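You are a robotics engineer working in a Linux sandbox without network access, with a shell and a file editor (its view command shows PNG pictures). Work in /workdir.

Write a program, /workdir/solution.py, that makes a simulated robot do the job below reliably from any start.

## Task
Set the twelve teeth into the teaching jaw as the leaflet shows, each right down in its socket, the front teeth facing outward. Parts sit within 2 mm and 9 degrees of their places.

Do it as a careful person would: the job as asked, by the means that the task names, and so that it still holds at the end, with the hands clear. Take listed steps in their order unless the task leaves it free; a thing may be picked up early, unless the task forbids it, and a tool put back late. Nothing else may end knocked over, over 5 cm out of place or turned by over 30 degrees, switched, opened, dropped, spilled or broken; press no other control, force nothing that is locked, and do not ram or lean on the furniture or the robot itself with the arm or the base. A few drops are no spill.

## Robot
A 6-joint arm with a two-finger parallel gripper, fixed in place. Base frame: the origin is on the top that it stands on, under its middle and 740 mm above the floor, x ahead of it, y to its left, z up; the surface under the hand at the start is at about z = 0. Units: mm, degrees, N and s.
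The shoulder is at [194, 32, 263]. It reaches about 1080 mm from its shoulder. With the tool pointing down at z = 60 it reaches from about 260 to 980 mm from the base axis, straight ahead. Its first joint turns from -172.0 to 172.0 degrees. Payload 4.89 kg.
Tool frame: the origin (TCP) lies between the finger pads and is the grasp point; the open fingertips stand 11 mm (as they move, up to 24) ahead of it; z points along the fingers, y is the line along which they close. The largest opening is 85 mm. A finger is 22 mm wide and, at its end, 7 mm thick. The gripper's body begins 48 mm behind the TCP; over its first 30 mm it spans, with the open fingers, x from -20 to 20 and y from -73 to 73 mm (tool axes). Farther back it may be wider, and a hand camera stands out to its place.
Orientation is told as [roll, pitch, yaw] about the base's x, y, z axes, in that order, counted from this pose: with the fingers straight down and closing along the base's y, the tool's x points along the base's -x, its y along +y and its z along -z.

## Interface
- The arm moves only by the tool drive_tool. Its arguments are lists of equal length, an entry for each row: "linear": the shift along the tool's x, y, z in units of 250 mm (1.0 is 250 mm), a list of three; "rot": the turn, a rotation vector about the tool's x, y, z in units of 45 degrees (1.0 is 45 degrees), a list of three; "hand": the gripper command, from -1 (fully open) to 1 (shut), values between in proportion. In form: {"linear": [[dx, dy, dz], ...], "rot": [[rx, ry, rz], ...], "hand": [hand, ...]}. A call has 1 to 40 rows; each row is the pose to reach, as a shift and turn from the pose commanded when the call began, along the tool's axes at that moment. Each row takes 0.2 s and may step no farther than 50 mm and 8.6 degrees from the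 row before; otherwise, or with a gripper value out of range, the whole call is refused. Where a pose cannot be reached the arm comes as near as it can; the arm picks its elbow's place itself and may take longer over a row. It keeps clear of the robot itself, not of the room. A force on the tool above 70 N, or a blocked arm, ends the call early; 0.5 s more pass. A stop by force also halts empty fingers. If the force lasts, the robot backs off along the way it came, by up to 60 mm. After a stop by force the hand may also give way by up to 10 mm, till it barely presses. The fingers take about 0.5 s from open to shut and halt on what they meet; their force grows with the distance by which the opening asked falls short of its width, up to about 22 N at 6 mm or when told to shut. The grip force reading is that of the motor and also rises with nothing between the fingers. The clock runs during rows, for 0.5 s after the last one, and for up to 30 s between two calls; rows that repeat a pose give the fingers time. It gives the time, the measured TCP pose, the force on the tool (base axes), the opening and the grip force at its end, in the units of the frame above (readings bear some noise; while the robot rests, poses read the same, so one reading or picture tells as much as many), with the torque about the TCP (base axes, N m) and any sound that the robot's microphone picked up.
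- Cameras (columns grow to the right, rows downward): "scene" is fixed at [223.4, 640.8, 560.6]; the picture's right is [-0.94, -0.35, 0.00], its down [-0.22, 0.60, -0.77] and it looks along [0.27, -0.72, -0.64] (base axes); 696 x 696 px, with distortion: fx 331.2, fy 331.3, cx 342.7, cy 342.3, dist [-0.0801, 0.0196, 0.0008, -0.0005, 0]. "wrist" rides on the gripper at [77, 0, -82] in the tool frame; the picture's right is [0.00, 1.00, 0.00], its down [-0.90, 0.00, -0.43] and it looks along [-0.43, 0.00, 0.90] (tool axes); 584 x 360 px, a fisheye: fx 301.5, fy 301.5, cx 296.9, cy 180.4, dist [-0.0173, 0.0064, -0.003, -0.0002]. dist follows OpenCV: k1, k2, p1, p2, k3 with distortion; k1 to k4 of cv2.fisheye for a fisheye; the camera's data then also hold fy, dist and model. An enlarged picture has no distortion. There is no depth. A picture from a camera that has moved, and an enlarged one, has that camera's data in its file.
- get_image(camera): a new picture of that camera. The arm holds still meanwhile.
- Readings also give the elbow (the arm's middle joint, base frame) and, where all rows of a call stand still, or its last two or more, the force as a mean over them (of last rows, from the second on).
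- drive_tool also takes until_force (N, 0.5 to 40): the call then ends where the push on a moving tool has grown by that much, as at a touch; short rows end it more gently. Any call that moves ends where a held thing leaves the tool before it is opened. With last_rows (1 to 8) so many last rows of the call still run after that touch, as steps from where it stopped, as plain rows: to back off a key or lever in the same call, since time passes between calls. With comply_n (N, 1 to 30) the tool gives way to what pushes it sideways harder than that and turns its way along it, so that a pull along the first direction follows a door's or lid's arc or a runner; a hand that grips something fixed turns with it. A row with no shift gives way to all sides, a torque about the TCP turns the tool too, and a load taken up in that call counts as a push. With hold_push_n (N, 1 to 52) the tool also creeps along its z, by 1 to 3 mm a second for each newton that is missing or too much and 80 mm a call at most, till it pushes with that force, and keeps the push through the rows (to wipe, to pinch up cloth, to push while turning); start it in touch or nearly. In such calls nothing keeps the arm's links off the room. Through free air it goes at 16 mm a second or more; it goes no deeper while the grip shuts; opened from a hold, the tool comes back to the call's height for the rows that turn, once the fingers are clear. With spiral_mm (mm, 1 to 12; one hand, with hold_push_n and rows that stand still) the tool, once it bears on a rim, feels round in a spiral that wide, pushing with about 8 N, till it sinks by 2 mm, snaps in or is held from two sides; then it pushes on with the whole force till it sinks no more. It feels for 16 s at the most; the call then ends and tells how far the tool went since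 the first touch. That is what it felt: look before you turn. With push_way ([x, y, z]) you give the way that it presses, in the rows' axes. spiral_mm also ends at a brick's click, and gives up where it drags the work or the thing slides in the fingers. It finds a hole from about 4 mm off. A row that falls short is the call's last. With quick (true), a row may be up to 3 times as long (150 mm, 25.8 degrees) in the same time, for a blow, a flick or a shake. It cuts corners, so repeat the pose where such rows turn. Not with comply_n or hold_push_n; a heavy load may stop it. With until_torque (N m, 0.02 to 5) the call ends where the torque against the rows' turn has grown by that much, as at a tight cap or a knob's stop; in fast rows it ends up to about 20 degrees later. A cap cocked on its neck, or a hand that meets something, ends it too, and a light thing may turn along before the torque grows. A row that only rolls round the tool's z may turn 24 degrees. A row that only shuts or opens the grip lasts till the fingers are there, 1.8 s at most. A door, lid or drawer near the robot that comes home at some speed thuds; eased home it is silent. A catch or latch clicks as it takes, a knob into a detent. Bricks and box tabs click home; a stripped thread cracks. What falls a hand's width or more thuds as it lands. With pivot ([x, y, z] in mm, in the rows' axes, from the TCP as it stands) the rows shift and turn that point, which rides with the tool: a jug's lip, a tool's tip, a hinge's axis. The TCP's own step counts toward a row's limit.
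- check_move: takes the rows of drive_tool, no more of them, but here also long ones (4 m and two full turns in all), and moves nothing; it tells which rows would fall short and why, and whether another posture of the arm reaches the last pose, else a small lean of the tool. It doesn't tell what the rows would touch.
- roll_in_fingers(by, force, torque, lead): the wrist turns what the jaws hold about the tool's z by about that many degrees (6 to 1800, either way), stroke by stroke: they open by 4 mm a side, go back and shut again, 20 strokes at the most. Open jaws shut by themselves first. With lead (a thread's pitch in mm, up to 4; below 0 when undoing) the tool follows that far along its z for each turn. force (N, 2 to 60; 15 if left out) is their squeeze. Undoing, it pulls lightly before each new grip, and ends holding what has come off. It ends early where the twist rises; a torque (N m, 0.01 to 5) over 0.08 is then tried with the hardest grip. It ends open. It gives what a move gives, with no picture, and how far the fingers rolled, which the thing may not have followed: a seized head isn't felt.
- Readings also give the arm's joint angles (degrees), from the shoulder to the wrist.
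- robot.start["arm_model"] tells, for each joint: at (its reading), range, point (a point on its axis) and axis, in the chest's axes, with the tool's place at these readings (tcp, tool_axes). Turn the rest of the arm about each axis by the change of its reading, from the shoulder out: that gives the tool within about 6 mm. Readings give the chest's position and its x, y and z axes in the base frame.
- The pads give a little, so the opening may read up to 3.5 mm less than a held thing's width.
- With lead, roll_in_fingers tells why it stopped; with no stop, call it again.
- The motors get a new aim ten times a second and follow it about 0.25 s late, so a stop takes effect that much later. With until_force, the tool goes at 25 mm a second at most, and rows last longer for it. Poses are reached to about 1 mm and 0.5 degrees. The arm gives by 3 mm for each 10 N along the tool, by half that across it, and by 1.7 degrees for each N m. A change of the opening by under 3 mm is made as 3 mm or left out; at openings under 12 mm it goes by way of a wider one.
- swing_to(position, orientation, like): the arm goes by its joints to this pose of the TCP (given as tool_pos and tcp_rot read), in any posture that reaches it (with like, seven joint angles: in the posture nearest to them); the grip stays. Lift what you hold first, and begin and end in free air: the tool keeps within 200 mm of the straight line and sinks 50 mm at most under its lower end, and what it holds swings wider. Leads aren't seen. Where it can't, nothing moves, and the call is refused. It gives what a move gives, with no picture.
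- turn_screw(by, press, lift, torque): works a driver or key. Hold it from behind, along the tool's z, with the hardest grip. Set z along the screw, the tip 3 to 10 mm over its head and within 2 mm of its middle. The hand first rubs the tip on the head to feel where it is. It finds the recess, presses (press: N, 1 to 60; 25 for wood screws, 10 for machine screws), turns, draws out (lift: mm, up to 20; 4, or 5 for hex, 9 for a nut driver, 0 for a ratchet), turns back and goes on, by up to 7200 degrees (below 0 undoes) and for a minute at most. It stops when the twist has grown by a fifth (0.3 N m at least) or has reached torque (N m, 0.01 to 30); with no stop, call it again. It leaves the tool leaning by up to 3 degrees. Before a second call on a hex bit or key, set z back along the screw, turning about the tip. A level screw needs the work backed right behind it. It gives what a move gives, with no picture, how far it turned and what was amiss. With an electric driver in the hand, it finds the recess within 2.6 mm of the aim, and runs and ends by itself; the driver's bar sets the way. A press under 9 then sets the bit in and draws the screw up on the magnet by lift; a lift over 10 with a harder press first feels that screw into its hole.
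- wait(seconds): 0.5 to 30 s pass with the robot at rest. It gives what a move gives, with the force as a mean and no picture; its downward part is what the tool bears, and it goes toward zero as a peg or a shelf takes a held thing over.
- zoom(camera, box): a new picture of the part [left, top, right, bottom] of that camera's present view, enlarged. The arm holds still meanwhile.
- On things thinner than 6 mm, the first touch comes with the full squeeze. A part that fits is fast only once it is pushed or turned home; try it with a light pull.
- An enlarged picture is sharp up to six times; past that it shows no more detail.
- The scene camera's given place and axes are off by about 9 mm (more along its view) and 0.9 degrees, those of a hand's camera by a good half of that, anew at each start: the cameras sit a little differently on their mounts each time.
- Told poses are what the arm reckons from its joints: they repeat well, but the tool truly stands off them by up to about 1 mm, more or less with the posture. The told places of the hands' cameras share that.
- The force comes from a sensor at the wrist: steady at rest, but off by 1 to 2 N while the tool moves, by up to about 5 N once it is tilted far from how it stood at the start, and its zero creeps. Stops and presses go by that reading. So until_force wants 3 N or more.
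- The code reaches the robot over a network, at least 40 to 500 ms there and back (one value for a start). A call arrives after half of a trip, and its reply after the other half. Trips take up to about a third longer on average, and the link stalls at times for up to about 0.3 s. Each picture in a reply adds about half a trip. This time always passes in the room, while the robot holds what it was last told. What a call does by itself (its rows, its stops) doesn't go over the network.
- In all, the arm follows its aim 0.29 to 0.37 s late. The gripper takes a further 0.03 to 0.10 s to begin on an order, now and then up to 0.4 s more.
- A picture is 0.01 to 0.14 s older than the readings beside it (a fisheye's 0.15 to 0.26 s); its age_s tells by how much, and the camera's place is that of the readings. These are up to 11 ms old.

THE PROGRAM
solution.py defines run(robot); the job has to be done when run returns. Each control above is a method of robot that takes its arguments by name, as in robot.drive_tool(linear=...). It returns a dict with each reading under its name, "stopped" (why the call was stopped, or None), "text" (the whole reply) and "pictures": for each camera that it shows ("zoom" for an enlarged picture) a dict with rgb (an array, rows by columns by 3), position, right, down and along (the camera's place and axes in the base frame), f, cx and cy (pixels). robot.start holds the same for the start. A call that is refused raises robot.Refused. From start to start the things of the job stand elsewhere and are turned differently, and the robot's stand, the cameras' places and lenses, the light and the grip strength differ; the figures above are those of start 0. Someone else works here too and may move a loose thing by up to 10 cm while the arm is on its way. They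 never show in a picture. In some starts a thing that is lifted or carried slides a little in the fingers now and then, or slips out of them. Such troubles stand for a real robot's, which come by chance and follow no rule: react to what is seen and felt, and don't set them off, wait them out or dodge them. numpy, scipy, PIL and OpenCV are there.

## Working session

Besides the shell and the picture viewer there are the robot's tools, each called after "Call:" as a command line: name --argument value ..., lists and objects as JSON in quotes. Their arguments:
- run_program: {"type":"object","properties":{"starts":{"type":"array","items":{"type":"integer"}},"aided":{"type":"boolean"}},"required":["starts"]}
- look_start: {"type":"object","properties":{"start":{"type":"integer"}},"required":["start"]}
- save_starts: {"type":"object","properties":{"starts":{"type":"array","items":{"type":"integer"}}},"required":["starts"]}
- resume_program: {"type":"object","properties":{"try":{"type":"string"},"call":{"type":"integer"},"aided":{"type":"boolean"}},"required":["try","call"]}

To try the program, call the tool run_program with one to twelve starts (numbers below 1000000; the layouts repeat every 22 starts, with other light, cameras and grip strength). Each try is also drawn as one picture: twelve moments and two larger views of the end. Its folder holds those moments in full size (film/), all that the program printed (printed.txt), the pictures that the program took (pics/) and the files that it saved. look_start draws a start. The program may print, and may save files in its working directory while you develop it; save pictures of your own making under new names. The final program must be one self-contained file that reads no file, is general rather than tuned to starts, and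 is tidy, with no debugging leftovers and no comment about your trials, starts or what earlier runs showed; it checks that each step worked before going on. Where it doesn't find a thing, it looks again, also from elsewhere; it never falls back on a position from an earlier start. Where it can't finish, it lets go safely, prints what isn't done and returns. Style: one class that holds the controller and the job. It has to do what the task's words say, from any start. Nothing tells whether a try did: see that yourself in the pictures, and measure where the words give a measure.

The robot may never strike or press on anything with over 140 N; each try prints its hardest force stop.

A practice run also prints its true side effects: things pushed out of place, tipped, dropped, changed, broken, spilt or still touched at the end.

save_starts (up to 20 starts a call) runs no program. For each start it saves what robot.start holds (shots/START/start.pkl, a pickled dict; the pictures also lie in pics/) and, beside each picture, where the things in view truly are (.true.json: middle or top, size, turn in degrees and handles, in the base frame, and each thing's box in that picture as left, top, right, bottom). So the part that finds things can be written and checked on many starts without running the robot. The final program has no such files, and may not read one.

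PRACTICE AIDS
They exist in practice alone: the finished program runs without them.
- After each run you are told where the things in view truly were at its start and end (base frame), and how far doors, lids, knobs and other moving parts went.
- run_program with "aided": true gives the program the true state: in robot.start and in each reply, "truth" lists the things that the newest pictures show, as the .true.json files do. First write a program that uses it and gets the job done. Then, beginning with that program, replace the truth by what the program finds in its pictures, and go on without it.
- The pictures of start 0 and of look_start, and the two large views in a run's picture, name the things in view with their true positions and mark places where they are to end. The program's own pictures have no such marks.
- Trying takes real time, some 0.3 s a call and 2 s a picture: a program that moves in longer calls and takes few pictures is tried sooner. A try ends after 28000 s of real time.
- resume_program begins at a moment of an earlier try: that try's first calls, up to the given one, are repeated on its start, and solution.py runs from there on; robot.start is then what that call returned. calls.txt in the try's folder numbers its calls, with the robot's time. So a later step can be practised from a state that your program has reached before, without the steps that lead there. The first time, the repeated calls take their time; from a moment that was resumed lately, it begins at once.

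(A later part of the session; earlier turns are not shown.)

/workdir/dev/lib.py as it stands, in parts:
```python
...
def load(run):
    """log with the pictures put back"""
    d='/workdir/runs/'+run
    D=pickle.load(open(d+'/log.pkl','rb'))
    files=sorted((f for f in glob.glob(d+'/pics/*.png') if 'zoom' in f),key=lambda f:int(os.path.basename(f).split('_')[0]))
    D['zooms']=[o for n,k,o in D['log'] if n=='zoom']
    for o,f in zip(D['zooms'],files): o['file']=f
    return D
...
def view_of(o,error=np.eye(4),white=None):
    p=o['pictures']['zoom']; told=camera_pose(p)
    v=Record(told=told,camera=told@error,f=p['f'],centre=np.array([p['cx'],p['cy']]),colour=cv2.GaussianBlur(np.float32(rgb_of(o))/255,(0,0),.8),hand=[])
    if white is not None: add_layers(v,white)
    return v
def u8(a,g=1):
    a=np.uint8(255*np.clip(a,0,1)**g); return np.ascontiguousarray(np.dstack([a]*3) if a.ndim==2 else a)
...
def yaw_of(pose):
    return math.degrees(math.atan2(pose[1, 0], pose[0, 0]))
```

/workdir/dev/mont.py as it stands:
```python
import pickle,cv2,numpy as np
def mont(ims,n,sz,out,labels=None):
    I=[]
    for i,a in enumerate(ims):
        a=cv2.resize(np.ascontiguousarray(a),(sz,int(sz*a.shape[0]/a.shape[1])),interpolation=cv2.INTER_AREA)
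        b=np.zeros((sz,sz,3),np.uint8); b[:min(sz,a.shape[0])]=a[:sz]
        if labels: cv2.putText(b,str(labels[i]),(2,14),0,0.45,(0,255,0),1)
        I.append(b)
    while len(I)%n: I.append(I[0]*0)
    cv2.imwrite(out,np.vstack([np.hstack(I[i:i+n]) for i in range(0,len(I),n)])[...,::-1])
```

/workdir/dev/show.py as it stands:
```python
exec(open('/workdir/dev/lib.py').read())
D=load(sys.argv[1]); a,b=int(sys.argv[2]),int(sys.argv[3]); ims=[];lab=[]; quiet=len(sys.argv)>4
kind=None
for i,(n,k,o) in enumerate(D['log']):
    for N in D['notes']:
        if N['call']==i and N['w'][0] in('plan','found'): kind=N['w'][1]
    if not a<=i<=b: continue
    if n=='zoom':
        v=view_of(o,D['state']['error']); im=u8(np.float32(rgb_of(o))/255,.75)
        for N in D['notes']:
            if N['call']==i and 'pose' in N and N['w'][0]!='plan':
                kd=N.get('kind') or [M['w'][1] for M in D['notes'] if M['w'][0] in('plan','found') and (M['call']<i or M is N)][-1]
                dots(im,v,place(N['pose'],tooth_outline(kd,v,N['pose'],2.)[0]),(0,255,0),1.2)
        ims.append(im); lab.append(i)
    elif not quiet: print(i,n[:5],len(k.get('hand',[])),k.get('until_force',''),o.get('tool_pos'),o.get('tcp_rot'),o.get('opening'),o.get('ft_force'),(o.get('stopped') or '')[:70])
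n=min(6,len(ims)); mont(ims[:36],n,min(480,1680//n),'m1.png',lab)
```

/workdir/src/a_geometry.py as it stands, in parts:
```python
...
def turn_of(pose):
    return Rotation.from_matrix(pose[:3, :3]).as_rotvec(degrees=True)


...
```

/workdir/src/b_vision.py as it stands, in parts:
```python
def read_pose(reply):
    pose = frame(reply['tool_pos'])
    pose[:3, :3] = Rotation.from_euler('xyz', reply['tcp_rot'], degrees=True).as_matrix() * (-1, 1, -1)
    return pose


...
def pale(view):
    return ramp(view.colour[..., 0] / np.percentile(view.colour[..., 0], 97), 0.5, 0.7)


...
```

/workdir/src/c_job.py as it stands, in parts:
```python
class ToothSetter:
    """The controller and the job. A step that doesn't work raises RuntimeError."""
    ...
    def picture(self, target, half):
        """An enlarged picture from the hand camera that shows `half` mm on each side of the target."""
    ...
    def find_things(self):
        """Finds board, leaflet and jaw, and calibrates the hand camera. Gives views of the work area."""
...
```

```bash
cd /workdir && cat src/b_vision.py; python3 dev/show.py 037_start312 0 36 q; cp m1.png m2.png; python3 dev/show.py 037_start311 0 82 q
```

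```text
def read_pose(reply):
    pose = frame(reply['tool_pos'])
    pose[:3, :3] = Rotation.from_euler('xyz', reply['tcp_rot'], degrees=True).as_matrix() * (-1, 1, -1)
    return pose


def camera_pose(picture):
    pose = frame(picture['position'])
    axes = np.column_stack([picture['right'], picture['down'], picture['along']])
    pose[:3, :3] = Rotation.from_matrix(axes).as_matrix()
    return pose


def project(view, points, camera=None):
    """The pixels at which a view shows points, and the pixels per mm there."""
    camera = view.camera if camera is None else camera
    local = (points - camera[:3, 3]) @ camera[:3, :3]
    scale = view.f / np.maximum(local[..., 2], 1)
    return local[..., :2] * scale[..., None] + view.centre, scale


def sight(view, pixel):
    return unit(view.camera[:3, :3] @ np.append((pixel - view.centre) / view.f, 1))


def on_level(view, pixel, z):
    ray = sight(view, pixel)
    return view.camera[:3, 3] + ray * (z - view.camera[2, 3]) / min(ray[2], -0.05)


def sample(image, pixels):
    pixels = np.asarray(pixels, np.float32)
    return cv2.remap(image, pixels[..., 0], pixels[..., 1], cv2.INTER_LINEAR)


def in_picture(view, pixels, border=4):
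    return ((pixels > border) & (pixels < np.array(view.colour.shape[1::-1]) - border)).all(-1)


def covered(view, solids, grow=0):
    """The mask of the pixels that show these solids."""
    mask = np.zeros(view.colour.shape[:2], np.uint8)
    for body in solids:
        ahead = (body.corners - view.camera[:3, 3]) @ view.camera[:3, 2] - NEAREST
        shown = ahead > 0
        if shown.any():
            part = (ahead[shown, None] / (ahead[shown, None] - ahead[~shown]))[..., None]
            cuts = body.corners[shown, None] * (1 - part) + body.corners[~shown] * part
            pixels = project(view, np.vstack([body.corners[shown], *cuts]))[0]
            cv2.fillConvexPoly(mask, cv2.convexHull(np.int32(np.round(pixels))), 1)
    return cv2.dilate(mask, np.ones((2 * int(grow) + 1,) * 2, np.uint8)) > 0


def tooth_outline(kind, view, pose, spacing):
    """Points on a tooth's outline (its own frame), their normals in the picture, and their roles."""
    hulls = []
    for part in tooth_shape(kind).parts:
        pixels, scale = project(view, place(pose, part))
        order = cv2.convexHull(np.float32(pixels), returnPoints=False)[:, 0]
        order = np.append(order, order[0])
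        sides = np.diff(pixels[order], axis=0)
        hulls.append((part[order], pixels[order], unit(sides)[:, ::-1] * (1, -1), length(sides)))
    from_above = place(inverse(pose), view.camera[:3, 3])[2] > 2 * SOCKET_DEPTH
    points, normals, roles = [], [], []
    for index, (corners, pixels, outward, sides) in enumerate(hulls):
        ends = np.append(0, np.cumsum(sides))
        marks = np.arange(0, ends[-1], spacing * scale[0])
        side = np.searchsorted(ends, marks, 'right') - 1
        part = ((marks - ends[side]) / sides[side])[:, None]
        at = pixels[side] * (1 - part) + pixels[side + 1] * part
        _, other, other_outward, _ = hulls[1 - index]
        free = (at @ other_outward.T - (other[:-1] * other_outward).sum(1)).max(1) > 0.3 * scale[0]
        shown = free | (index == CROWN and from_above)
        points.append((corners[side] * (1 - part) + corners[side + 1] * part)[shown])
        normals.append(outward[side][shown])
        roles.append(np.where(free, index, NECK)[shown])
    return np.vstack(points), np.vstack(normals), np.concatenate(roles)


def rim_outline(rims, view, pose):
    """The same for points on straight edges."""
    start, end = (project(view, place(pose, rims[:, :3] + step * rims[:, 3:]))[0] for step in (0, 1))
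    return rims[:, :3], unit(end - start)[:, ::-1] * (1, -1), np.full(len(rims), PLAIN)


def find_edges(view, layer, pixels, normals, roles, scale, span):
    """How far along each normal the best edge lies (mm), and how well its colours suit its role (0 if none).

    In the colour layer any edge counts; in a likelihood map only a fall along the normal.
    """
    pitch = span / 12
    steps = np.arange(-13, 14) * pitch

    def profile(image, shift=0.0):
        return sample(image, pixels[:, None] + (normals * scale[:, None])[:, None] * (steps + shift)[:, None])

    values = profile(getattr(view, layer))
    change = values[:, :-2] - values[:, 2:]
    if layer == 'colour':
        strength, least = length(change), 0.012 * np.clip(2 * pitch * scale, 0.5, 3)
    else:
        strength, least = change, 0.12
    inside, outside = (profile(view.root, shift)[:, 1:-1] for shift in (-1.1, 0.9))
    suits = np.choose(roles[:, None], [inside, (1 - inside) * (1 - outside), 1 - inside, 1]).clip(0.1, 1)
    best = (strength * suits * np.exp(-0.7 * (steps[1:-1] / span) ** 2)).argmax(1)
    rows = np.arange(len(best))
    for _ in range(3):
        best = best.clip(1, 23)
        before, peak, after = around = [strength[rows, best + k] for k in (-1, 0, 1)]
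        climb = np.argmax(around, axis=0) - 1
        best = best + climb
    fine = np.clip((after - before) / (2 * np.maximum(2 * peak - before - after, 1e-9)), -0.5, 0.5)
    return (best - 12 + fine) * pitch, suits[rows, best] * ((climb == 0) & (peak > least))


def align(outline, pose, views, solids, spans, leeway, pivot=(0, 0, 0), layer='colour', prior=None,
          play=0.01):
    """Moves a model till its outline lies on the edges of the views.

    leeway is how far it may be off the prior pose (3 shifts and 3 turns, in its own frame); play is
    how far each view may be off the others. The score is the share of the outline that fits.
    """
    prior = pose if prior is None else prior
    centre = frame(pivot)
    stiffness = 1 / np.array([*leeway, *[play] * 2 * len(views), EDGE_BIAS]) ** 2
    drift = np.zeros((len(views), 2))
    fit = Record(pose=pose, score=0.0, scores=np.zeros(len(views)), count=0)
    for span in spans:
        slopes, offsets, owners, trust = [], [], [], []
        seen = np.zeros(len(views))
        for index, view in enumerate(views):
            points, normals, roles = outline(view, fit.pose)
            world = place(fit.pose, points)
            pixels, scale = project(view, world)
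            pixels = pixels + drift[index] * scale[:, None]
            keep = in_picture(view, pixels) & ~hidden(view.camera[:3, 3], world, solids + view.hand)
            seen[index] = keep.sum()
            if not keep.any():
                continue
            points, normals, pixels, scale = points[keep], normals[keep], pixels[keep], scale[keep]
            offset, suits = find_edges(view, layer, pixels, normals, roles[keep], scale, span)
            found = suits > 0
            depth = -((pixels - view.centre) / view.f * normals).sum(1)
            push = np.column_stack([normals, depth]) @ view.camera[:3, :3].T @ fit.pose[:3, :3]
            slope = np.zeros((len(points), len(stiffness)))
            slope[:, :3], slope[:, 3:6] = push, np.radians(np.cross(points - pivot, push))
            slope[:, 6 + 2 * index:8 + 2 * index], slope[:, -1] = normals, 1
            slopes.append(slope[found])
            offsets.append(offset[found])
            owners.append(np.full(found.sum(), index))
            trust.append(suits[found])
        fit.count = seen.sum()
        if sum(map(len, offsets)) < 8:
            fit.score, fit.scores = 0.0, 0 * seen
            break
        slopes, offsets, trust = np.vstack(slopes), np.concatenate(offsets), np.concatenate(trust)
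        away = inverse(prior @ centre) @ fit.pose @ centre
        away = np.concatenate([away[:3, 3], turn_of(away), drift.ravel(), [0]])
        step = np.zeros(len(stiffness))
        for width in (span / 2, span / 3, span / 4, span / 6):
            weight = (0.3 + 0.7 * trust) / (1 + ((offsets - slopes @ step) / width) ** 2) / (0.25 * span + 0.1) ** 2
            step = np.linalg.solve(slopes.T * weight @ slopes + np.diag(stiffness),
                                   slopes.T @ (weight * offsets) - stiffness * away)
        fit.pose = fit.pose @ centre @ frame(step[:3], step[3:6]) @ inverse(centre)
        drift += step[6:-1].reshape(-1, 2)
        good = trust * np.exp(-0.5 * ((offsets - slopes @ step) / (span / 4)) ** 2)
        fit.scores = np.bincount(np.concatenate(owners), good, len(views)) / np.maximum(seen, 1)
        fit.score = good.sum() / fit.count
    return fit


def fit_rim(rims, guesses, views, solids, spans, layer='tooth'):
    """The pose on the table top at which these edges fit the views best, or the first guess if they don't."""
    fit = max((align(partial(rim_outline, rims), guess, views, solids, spans,
                     (spans[0], spans[0], 0.001, 0.001, 0.001, 2), layer=layer, play=0.3) for guess in guesses),
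              key=lambda fit: fit.score)
    return fit.pose if fit.score > 0.25 else guesses[0]


def fit_leaflet(views, solids, *guesses):
    """The leaflet's pose. Its lower edge says little of where it ends, so each guess is tried shifted along it."""
    starts = [guess @ flat(aside, 0) for guess in guesses for aside in sorted(range(-150, 151, 30), key=abs)]
    return fit_rim(leaflet_rim(), starts, views, solids, (30, 18, 10, 6, 4))


def match_plan(views, layer, around, reach, pitch, patches, yaws):
    """Finds a flat pattern on the plane of the pose `around`, within `reach` of its origin.

    layer makes a map of a view; patches are (polygon, weight), drawn in their order.
    Gives the pose and a score up to 1.
    """
    half = math.ceil(max(length(polygon).max() for polygon, _ in patches) / pitch)
    x, y = np.meshgrid(*(np.arange(-count, count + 1) * pitch
                         for count in half + np.broadcast_to(reach, 2) // pitch))
    plan = seen = 0
    for view in views:
        pixels = project(view, place(around, np.dstack([x, y, 0 * x])))[0]
        clear = np.float32(~covered(view, view.hand, 3))
        plan, seen = plan + sample(np.float32(layer(view)) * clear, pixels), seen + sample(clear, pixels)
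    plan = plan / np.maximum(seen, 1)
    best = (around, -1.0)
    for yaw in yaws:
        pattern = np.zeros((2 * half + 1,) * 2, np.float32)
        for polygon, weight in patches:
            corners = polygon @ flat(0, 0, 0, yaw)[:2, :2].T / pitch + half
            cv2.fillPoly(pattern, [np.int32(np.round(corners * 16))], weight, shift=4)
        scores = cv2.matchTemplate(plan, pattern, cv2.TM_CCORR) / pattern.clip(0).sum()
        _, score, _, (column, row) = cv2.minMaxLoc(scores)
        if score > best[1]:
            best = (around @ flat(x[0, column + half], y[row + half, 0], 0, yaw), score)
    return best


def bluish(view):
    colour = cv2.GaussianBlur(view.colour, (0, 0), 1) + 0.02
    cast = np.median((colour / colour.mean(2, keepdims=True)).reshape(-1, 3), axis=0)
    red, green, blue = np.moveaxis(colour / cast, 2, 0)
    hue = ramp(np.log((green + blue) / (2 * red)), 0.22, 0.36)
    return hue * ramp(green / np.median(green[hue >= min(0.9, hue.max())]), 0.55, 0.8)


def pink(view):
    excess = view.colour[..., 0] - 1.2 * view.colour[..., 1]
    return ramp(excess / max(np.percentile(excess, 99.7), 0.03), 0.1, 0.75)


def pale(view):
    return ramp(view.colour[..., 0] / np.percentile(view.colour[..., 0], 97), 0.5, 0.7)


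def match_board(views, around, reach, pitch, yaws):
    patches = [(rectangle(BOARD[0] + 35, BOARD[1] + 35), -1), (rectangle(*BOARD[:2]), 1),
               (rectangle(70, 60), 0)]
    patches += [(rectangle(*HOLDER[:2], x), -0.4) for x in (-HOLDER_X, HOLDER_X)]
    pose, score = match_plan(views, bluish, shifted(around, BOARD[2] * UP), reach, pitch, patches, yaws)
    return shifted(pose, -BOARD[2] * UP), score


def match_jaw(views, around, reach, pitch, yaws):
    shape = jaw_shape()
    patches = [(np.array(JAW_BASE + [(-x, y) for x, y in JAW_BASE[::-1]]) * 1.1, -0.4)]
    patches += [(cv2.convexHull(np.float32(body.corners[:, :2]))[:, 0], 1) for body in shape.gum]
    patches += [(socket.mouth, -0.5) for socket in shape.sockets]
    patches += [(rectangle(14, 14, *pose[:2, 3]), -0.5) for pose in shape.molars]
    return match_plan(views, pink, around, reach, pitch, patches, yaws)


def match_leaflet(views, around, reach, yaws):
    half = LEAFLET_WIDTH / 2
    patches = [(rectangle(half + 30, 18, 0, -4), -1), (rectangle(half, 7, 0, 7), 1)]
    return match_plan(views, pale, around, reach, 2, patches, yaws)


def rows_for(start, poses):
    """The rows that lead from the start pose through these poses."""
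    steps = [inverse(start) @ pose for pose in poses]
    return dict(linear=[(step[:3, 3] / 250).tolist() for step in steps],
                rot=[(turn_of(step) / 45).tolist() for step in steps])


def add_layers(view, white):
    """Adds maps of how likely each pixel is to show a tooth, and to show a root."""
    red, green, blue = np.moveaxis(cv2.GaussianBlur(view.colour, (0, 0), 1) / white + 0.01, 2, 0)
    not_gum = 1 - ramp(np.log(red / green), 0.25, 0.4)
    yellow = np.log(green / blue)
    view.root = np.float32(ramp(yellow + 0.08 * red, 0.14, 0.23) * ramp(red, 0.12, 0.2) * not_gum)
    view.tooth = np.float32(np.maximum(ramp(red * (1 + 5 * yellow), 0.24, 0.5) * not_gum, view.root))


def thickness(view, layer, known, point):
    """For each pixel, how deep (mm) it lies in a patch of the layer that is no known solid."""
    scale = project(view, point)[1]
    mask = (getattr(view, layer) > 0.5) & ~covered(view, known + view.hand, 2 * scale)
    mask = cv2.morphologyEx(np.uint8(mask), cv2.MORPH_CLOSE, np.ones((3, 3), np.uint8))
    return cv2.distanceTransform(np.pad(mask, 1), cv2.DIST_L2, 5)[1:-1, 1:-1] / np.float32(scale)


def thickest(views, layer, known, around, reach, levels):
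    """The point near `around` that lies deepest in the layer's patches in all views, and how deep."""
    ticks = np.arange(-reach, reach + 1, 2.0)
    grid = np.stack(np.meshgrid(around[0] + ticks, around[1] + ticks, levels), -1).reshape(len(ticks), -1, 3)
    depth = np.mean([np.sqrt(sample(thickness(view, layer, known, around), project(view, grid)[0]))
                     for view in views], axis=0) ** 2
    best = np.unravel_index((depth * (1 - 0.008 * length(grid - around))).argmax(), depth.shape)
    return grid[best], depth[best]


def fit_tooth(kind, pose, views, solids, spans, leeway=(8, 8, 8, 25, 25, 40), play=0.15, **options):
    """Aligns a tooth with the views."""
    spacing = 1.2 if min(spans) < 1.5 else 3.0
    fit = align(lambda view, at: tooth_outline(kind, view, at, spacing), pose, views, solids, spans,
                leeway, TOOTH_MIDDLE, play=play, **options)
    fit.kind = kind
    return fit


def alike(a, b):
    """Whether two fits mean the same tooth the same way round."""
    return a.kind == b.kind and min(gap(a.pose, pose)[1] for pose in either_way(b.kind, b.pose)) < 30


def identify(views, solids, guesses, layer='tooth'):
    """The best fit of any kind of tooth from guesses of (crown's middle, axis), with its lead."""
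    fits = []
    for (crown, axis), kind in itertools.product(guesses, TEETH):
        start = from_axes(unit(np.cross(axis, (0.6, 0.48, 0.64))), axis, crown - 32 * axis)
        fits += [fit_tooth(kind, start @ flat(0, 0, 0, roll), views, solids, (7, 4, 2.5), layer=layer)
                 for roll in range(0, 360 if TEETH[kind].keyed else 180, 45)]
    rivals = []
    for fit in sorted(fits, key=lambda fit: -fit.score):
        if len(rivals) < 8 and sum(alike(fit, other) for other in rivals) < 2:
            rivals.append(fit)
    fits = [fit_tooth(fit.kind, fit.pose, views, solids, (3, 2, 1.4, 1)) for fit in rivals]
    best = max(fits, key=lambda fit: fit.score)
    fits += [fit_tooth(best.kind, best.pose @ flat(0, 0, 0, roll), views, solids, (3, 2, 1.4, 1))
             for roll in (0, 90, 180, 270)]
    best = max(fits, key=lambda fit: fit.score)
    best.lead = best.score - max((fit.score for fit in fits if not alike(fit, best)), default=0)
    return best


def solve_mount(views, poses, error, jaw):
    """The camera's mounting error and the jaw's pose that agree best with the jaw's pose in each view."""
    points = np.array([socket.rim[0, :3] for socket in jaw_shape().sockets])
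    targets = [project(view, place(pose, points)) for view, pose in zip(views, poses)]

    def unpack(x):
        return error @ frame(x[:3], x[3:6]), jaw @ flat(*x[6:])

    def misses(x):
        mount, pose = unpack(x)
        return np.concatenate([(project(view, place(pose, points), view.told @ mount)[0] - pixels).ravel()
                               / scale.mean() for view, (pixels, scale) in zip(views, targets)])

    result = least_squares(misses, np.zeros(10), loss='soft_l1', f_scale=0.3)
    return (*unpack(result.x), math.sqrt(np.mean(result.fun ** 2)))
```

View /workdir/m2.png

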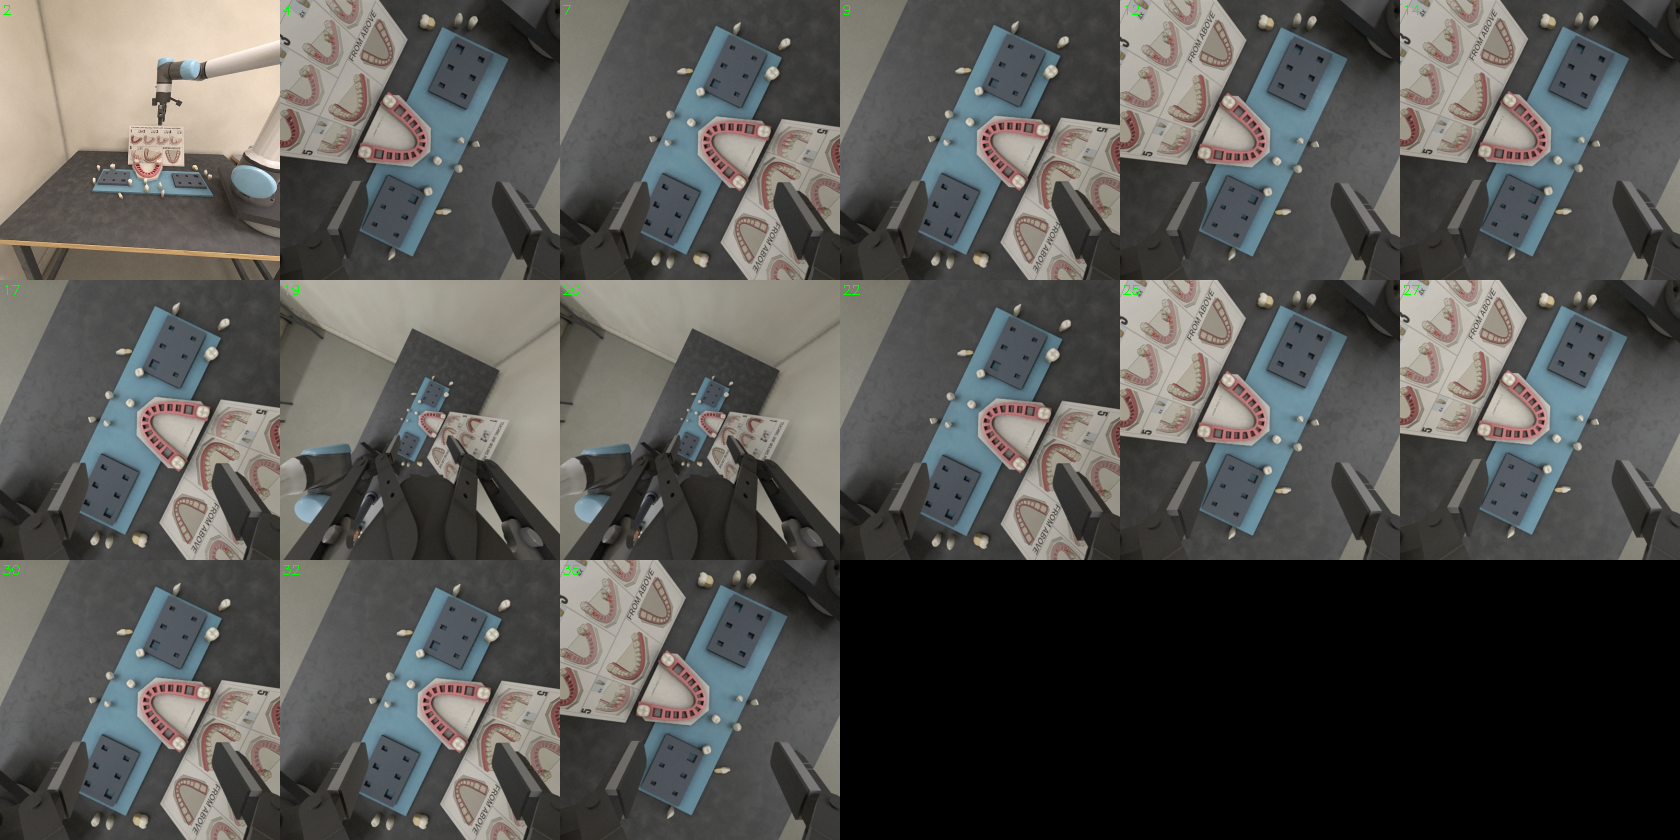

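View /workdir/m1.png

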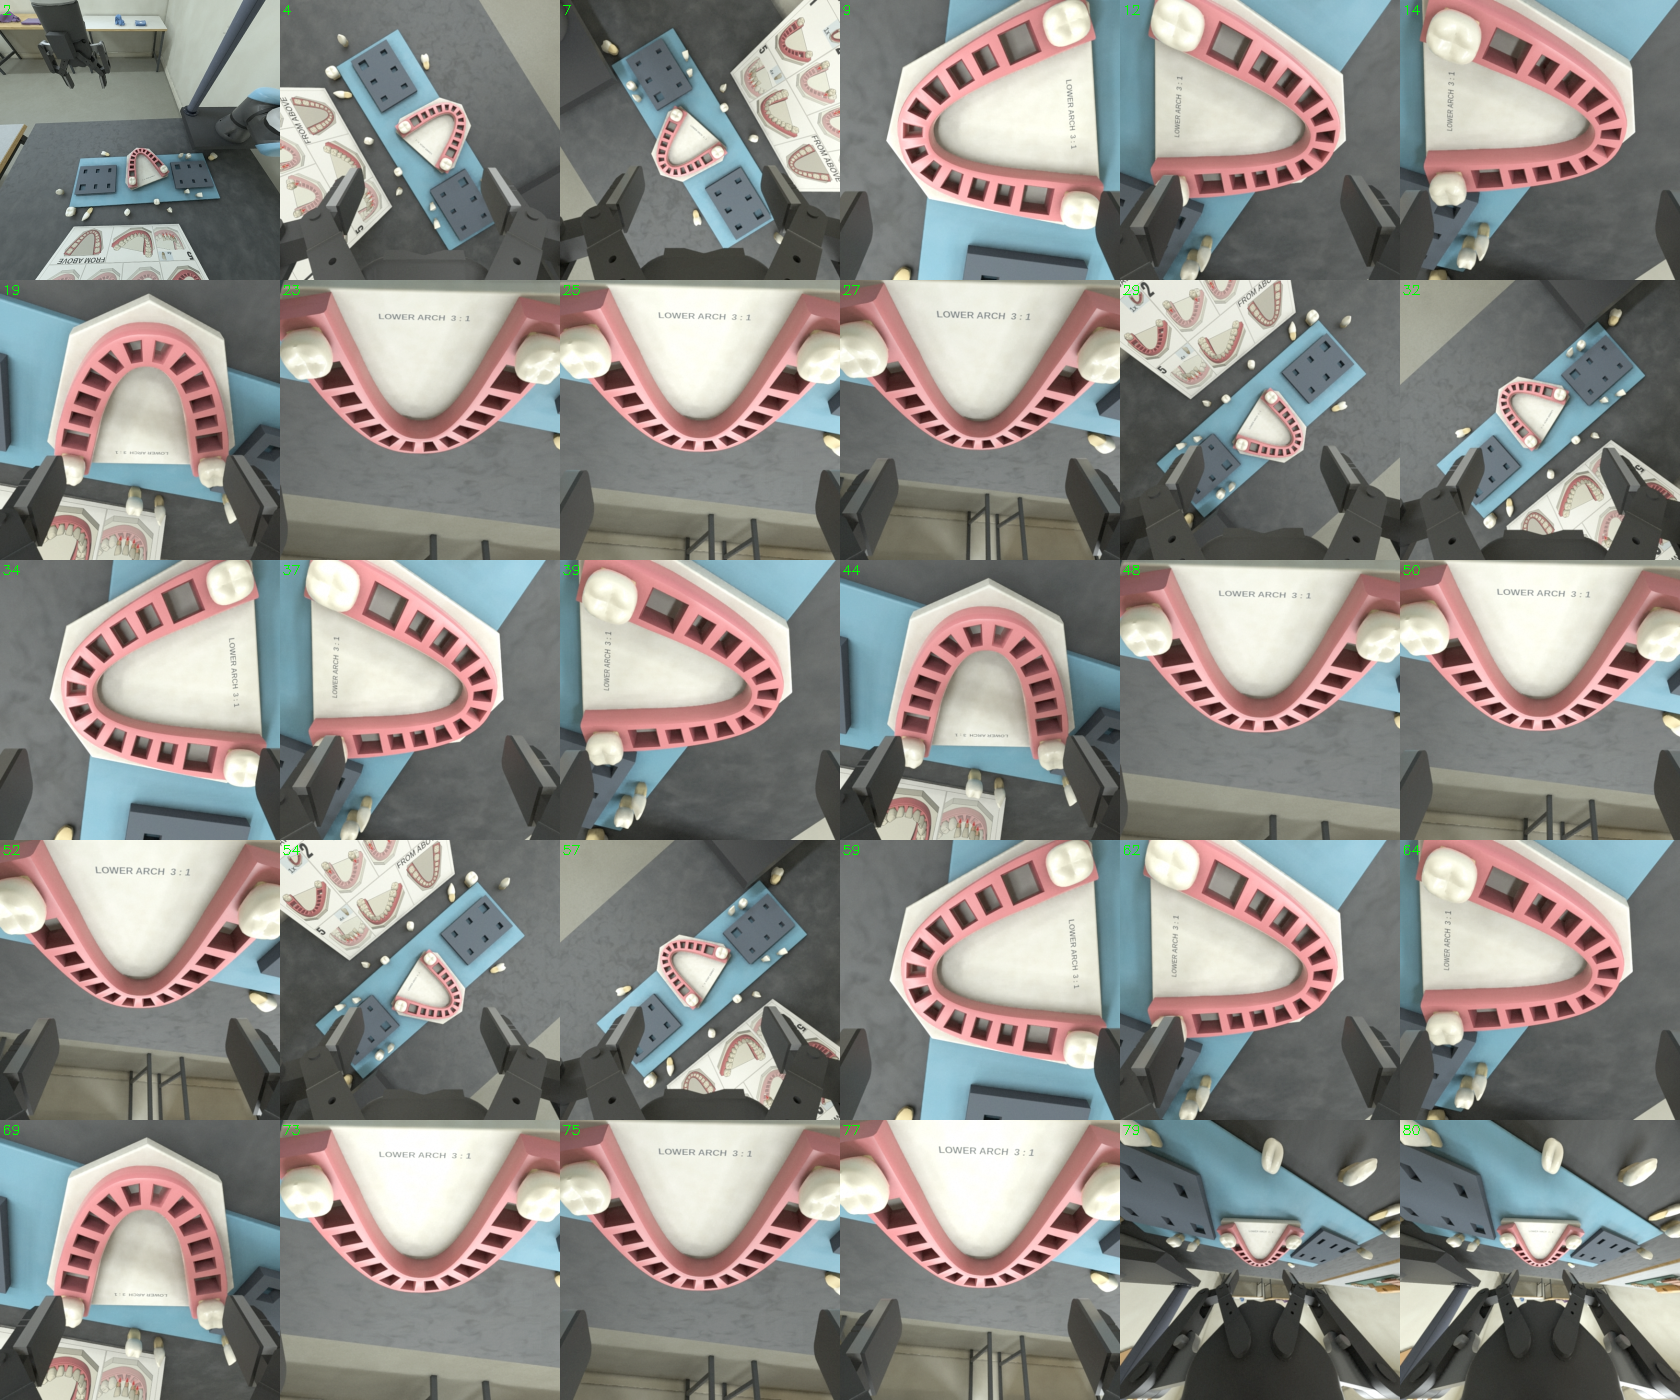

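```bash
cd /workdir && cat > dev/replay.py <<'EOF'
# replays the start-up of a logged run (same decisions as long as the code agrees) and prints scores
exec(open('/workdir/dev/lib.py').read())
class Stop(Exception): pass
class Fake:
    Refused=KeyError
    def __init__(s,D): s.D=D; s.start=D['log'][0][2]; s.i=0; s.last=s.start
    def nextzoom(s):
        for i in range(s.i+1,len(s.D['log'])):
            n,k,o=s.D['log'][i]
            if n=='zoom': s.i=i; return o
            s.last=o
        raise Stop
def rigged(run):
    D=load(run); r=Fake(D); j=ToothSetter(r)
    def zoom(*a):
        o=r.nextzoom(); j.reading=r.last; j.tool=read_pose(r.last); return view_of(o,np.eye(4),j.white)
    j.zoom=zoom; j.follow=lambda w:None
    j.look=lambda target,half,*a,**k: j.picture(target,half)
    return D,r,j
def trace(r,names):
    for name in names:
        def wrap(f=globals()[name],name=name):
            def g(*a,**k):
                o=f(*a,**k)
                if name=='align': print(r.i,name,round(o.score,2),o.pose[:3,3],turn_of(o.pose))
                elif name=='solve_mount': print(r.i,name,o[0][:3,3],turn_of(o[0]),round(o[2],2))
                else: print(r.i,name,o[0][:3,3],round(yaw_of(o[0])),round(o[1],2))
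                return o
            return g
        globals()[name]=wrap()
if __name__=='__main__':
    D,r,j=rigged(sys.argv[1]); D['log']=D['log'][:int(sys.argv[2])]
    trace(r,('match_board','match_leaflet','match_jaw','align','solve_mount'))
    try: j.find_things()
    except Stop: pass
EOF
python3 dev/replay.py 037_start312 13; python3 dev/replay.py 037_start311 28
```

```text
2 match_board [538. -88.   0.] 12 0.6
2 match_board [540.93 -87.38   0.  ] 14 0.65
2 match_leaflet [567.22  63.46   0.  ] -1 0.04
2 match_leaflet [ 547.11 -294.02    0.  ] -167 0.27
7 match_board [534.39 -73.55   0.  ] -166 0.59
7 match_leaflet [ 554.15 -276.8     0.  ] -171 0.17
7 match_leaflet [723.69 109.69   0.  ] 24 0.03
12 match_board [534.39 -73.55   0.  ] -166 0.59
12 match_leaflet [ 554.15 -276.8     0.  ] -171 0.17
12 match_leaflet [714.95 103.39   0.  ] 22 0.03
2 match_board [ 266. -464.    0.] 92 0.58
2 match_board [ 269.  -463.9    0. ] 92 0.58
2 match_leaflet [ 150.26 -502.06    0.  ] 107 0.0
2 match_leaflet [ 453.89 -543.49    0.  ] -90 0.88
7 match_board [ 262.79 -458.11    0.  ] -89 0.58
7 match_leaflet [ 446.3  -542.92    0.  ] -91 0.73
7 match_leaflet [  77.07 -475.35    0.  ] 76 0.01
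7 match_jaw [ 211.9 -465.    50. ] -74 0.28
9 match_jaw [ 210.25 -459.23   50.  ] -73 0.38
9 align 0.94 [ 209.4  -463.14   38.99] [  0.07  -0.03 -71.88]
12 match_jaw [ 213.01 -468.84   50.  ] -72 0.27
12 align 0.41 [ 210.04 -466.09   48.18] [ -2.63  -3.3  -70.71]
14 match_jaw [ 211.91 -472.28   50.  ] -73 0.31
14 align 0.94 [ 204.81 -461.77   39.59] [ -0.06  -0.11 -71.9 ]
19 match_jaw [ 203.94 -466.24   50.  ] -73 0.36
19 align 0.92 [ 211.07 -461.73   39.53] [ -0.24   0.04 -71.92]
23 match_jaw [ 222.2 -461.    50. ] -72 0.22
23 align 0.31 [ 217.8  -462.63   48.4 ] [ -2.66   1.31 -72.18]
25 match_jaw [ 224.81 -459.22   50.  ] -72 0.16
25 align 0.25 [ 228.36 -458.08   53.35] [ -1.44  -0.96 -72.2 ]
27 match_jaw [ 228.38 -457.15   50.  ] -76 0.17
27 align 0.3 [ 228.58 -456.87   49.39] [  0.52   0.47 -78.27]
```

```bash
cd /workdir && python3 - <<'EOF'
exec(open('/workdir/dev/lib.py').read())
D=load('037_start312'); ims=[]
for i in (2,4,7):
    v=view_of(D['log'][i][2]); r=v.colour[...,0]; print(np.percentile(r,(10,25,50,75,90,97))); ims+=[u8(v.colour),u8(pale(v))]
mont(ims[::2]+ims[1::2],3,420,'m1.png')
EOF
```

```text
[0.23 0.3  0.68 0.78 0.87 0.92]
[0.1  0.14 0.2  0.37 0.55 0.6 ]
[0.12 0.15 0.21 0.34 0.51 0.62]
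```

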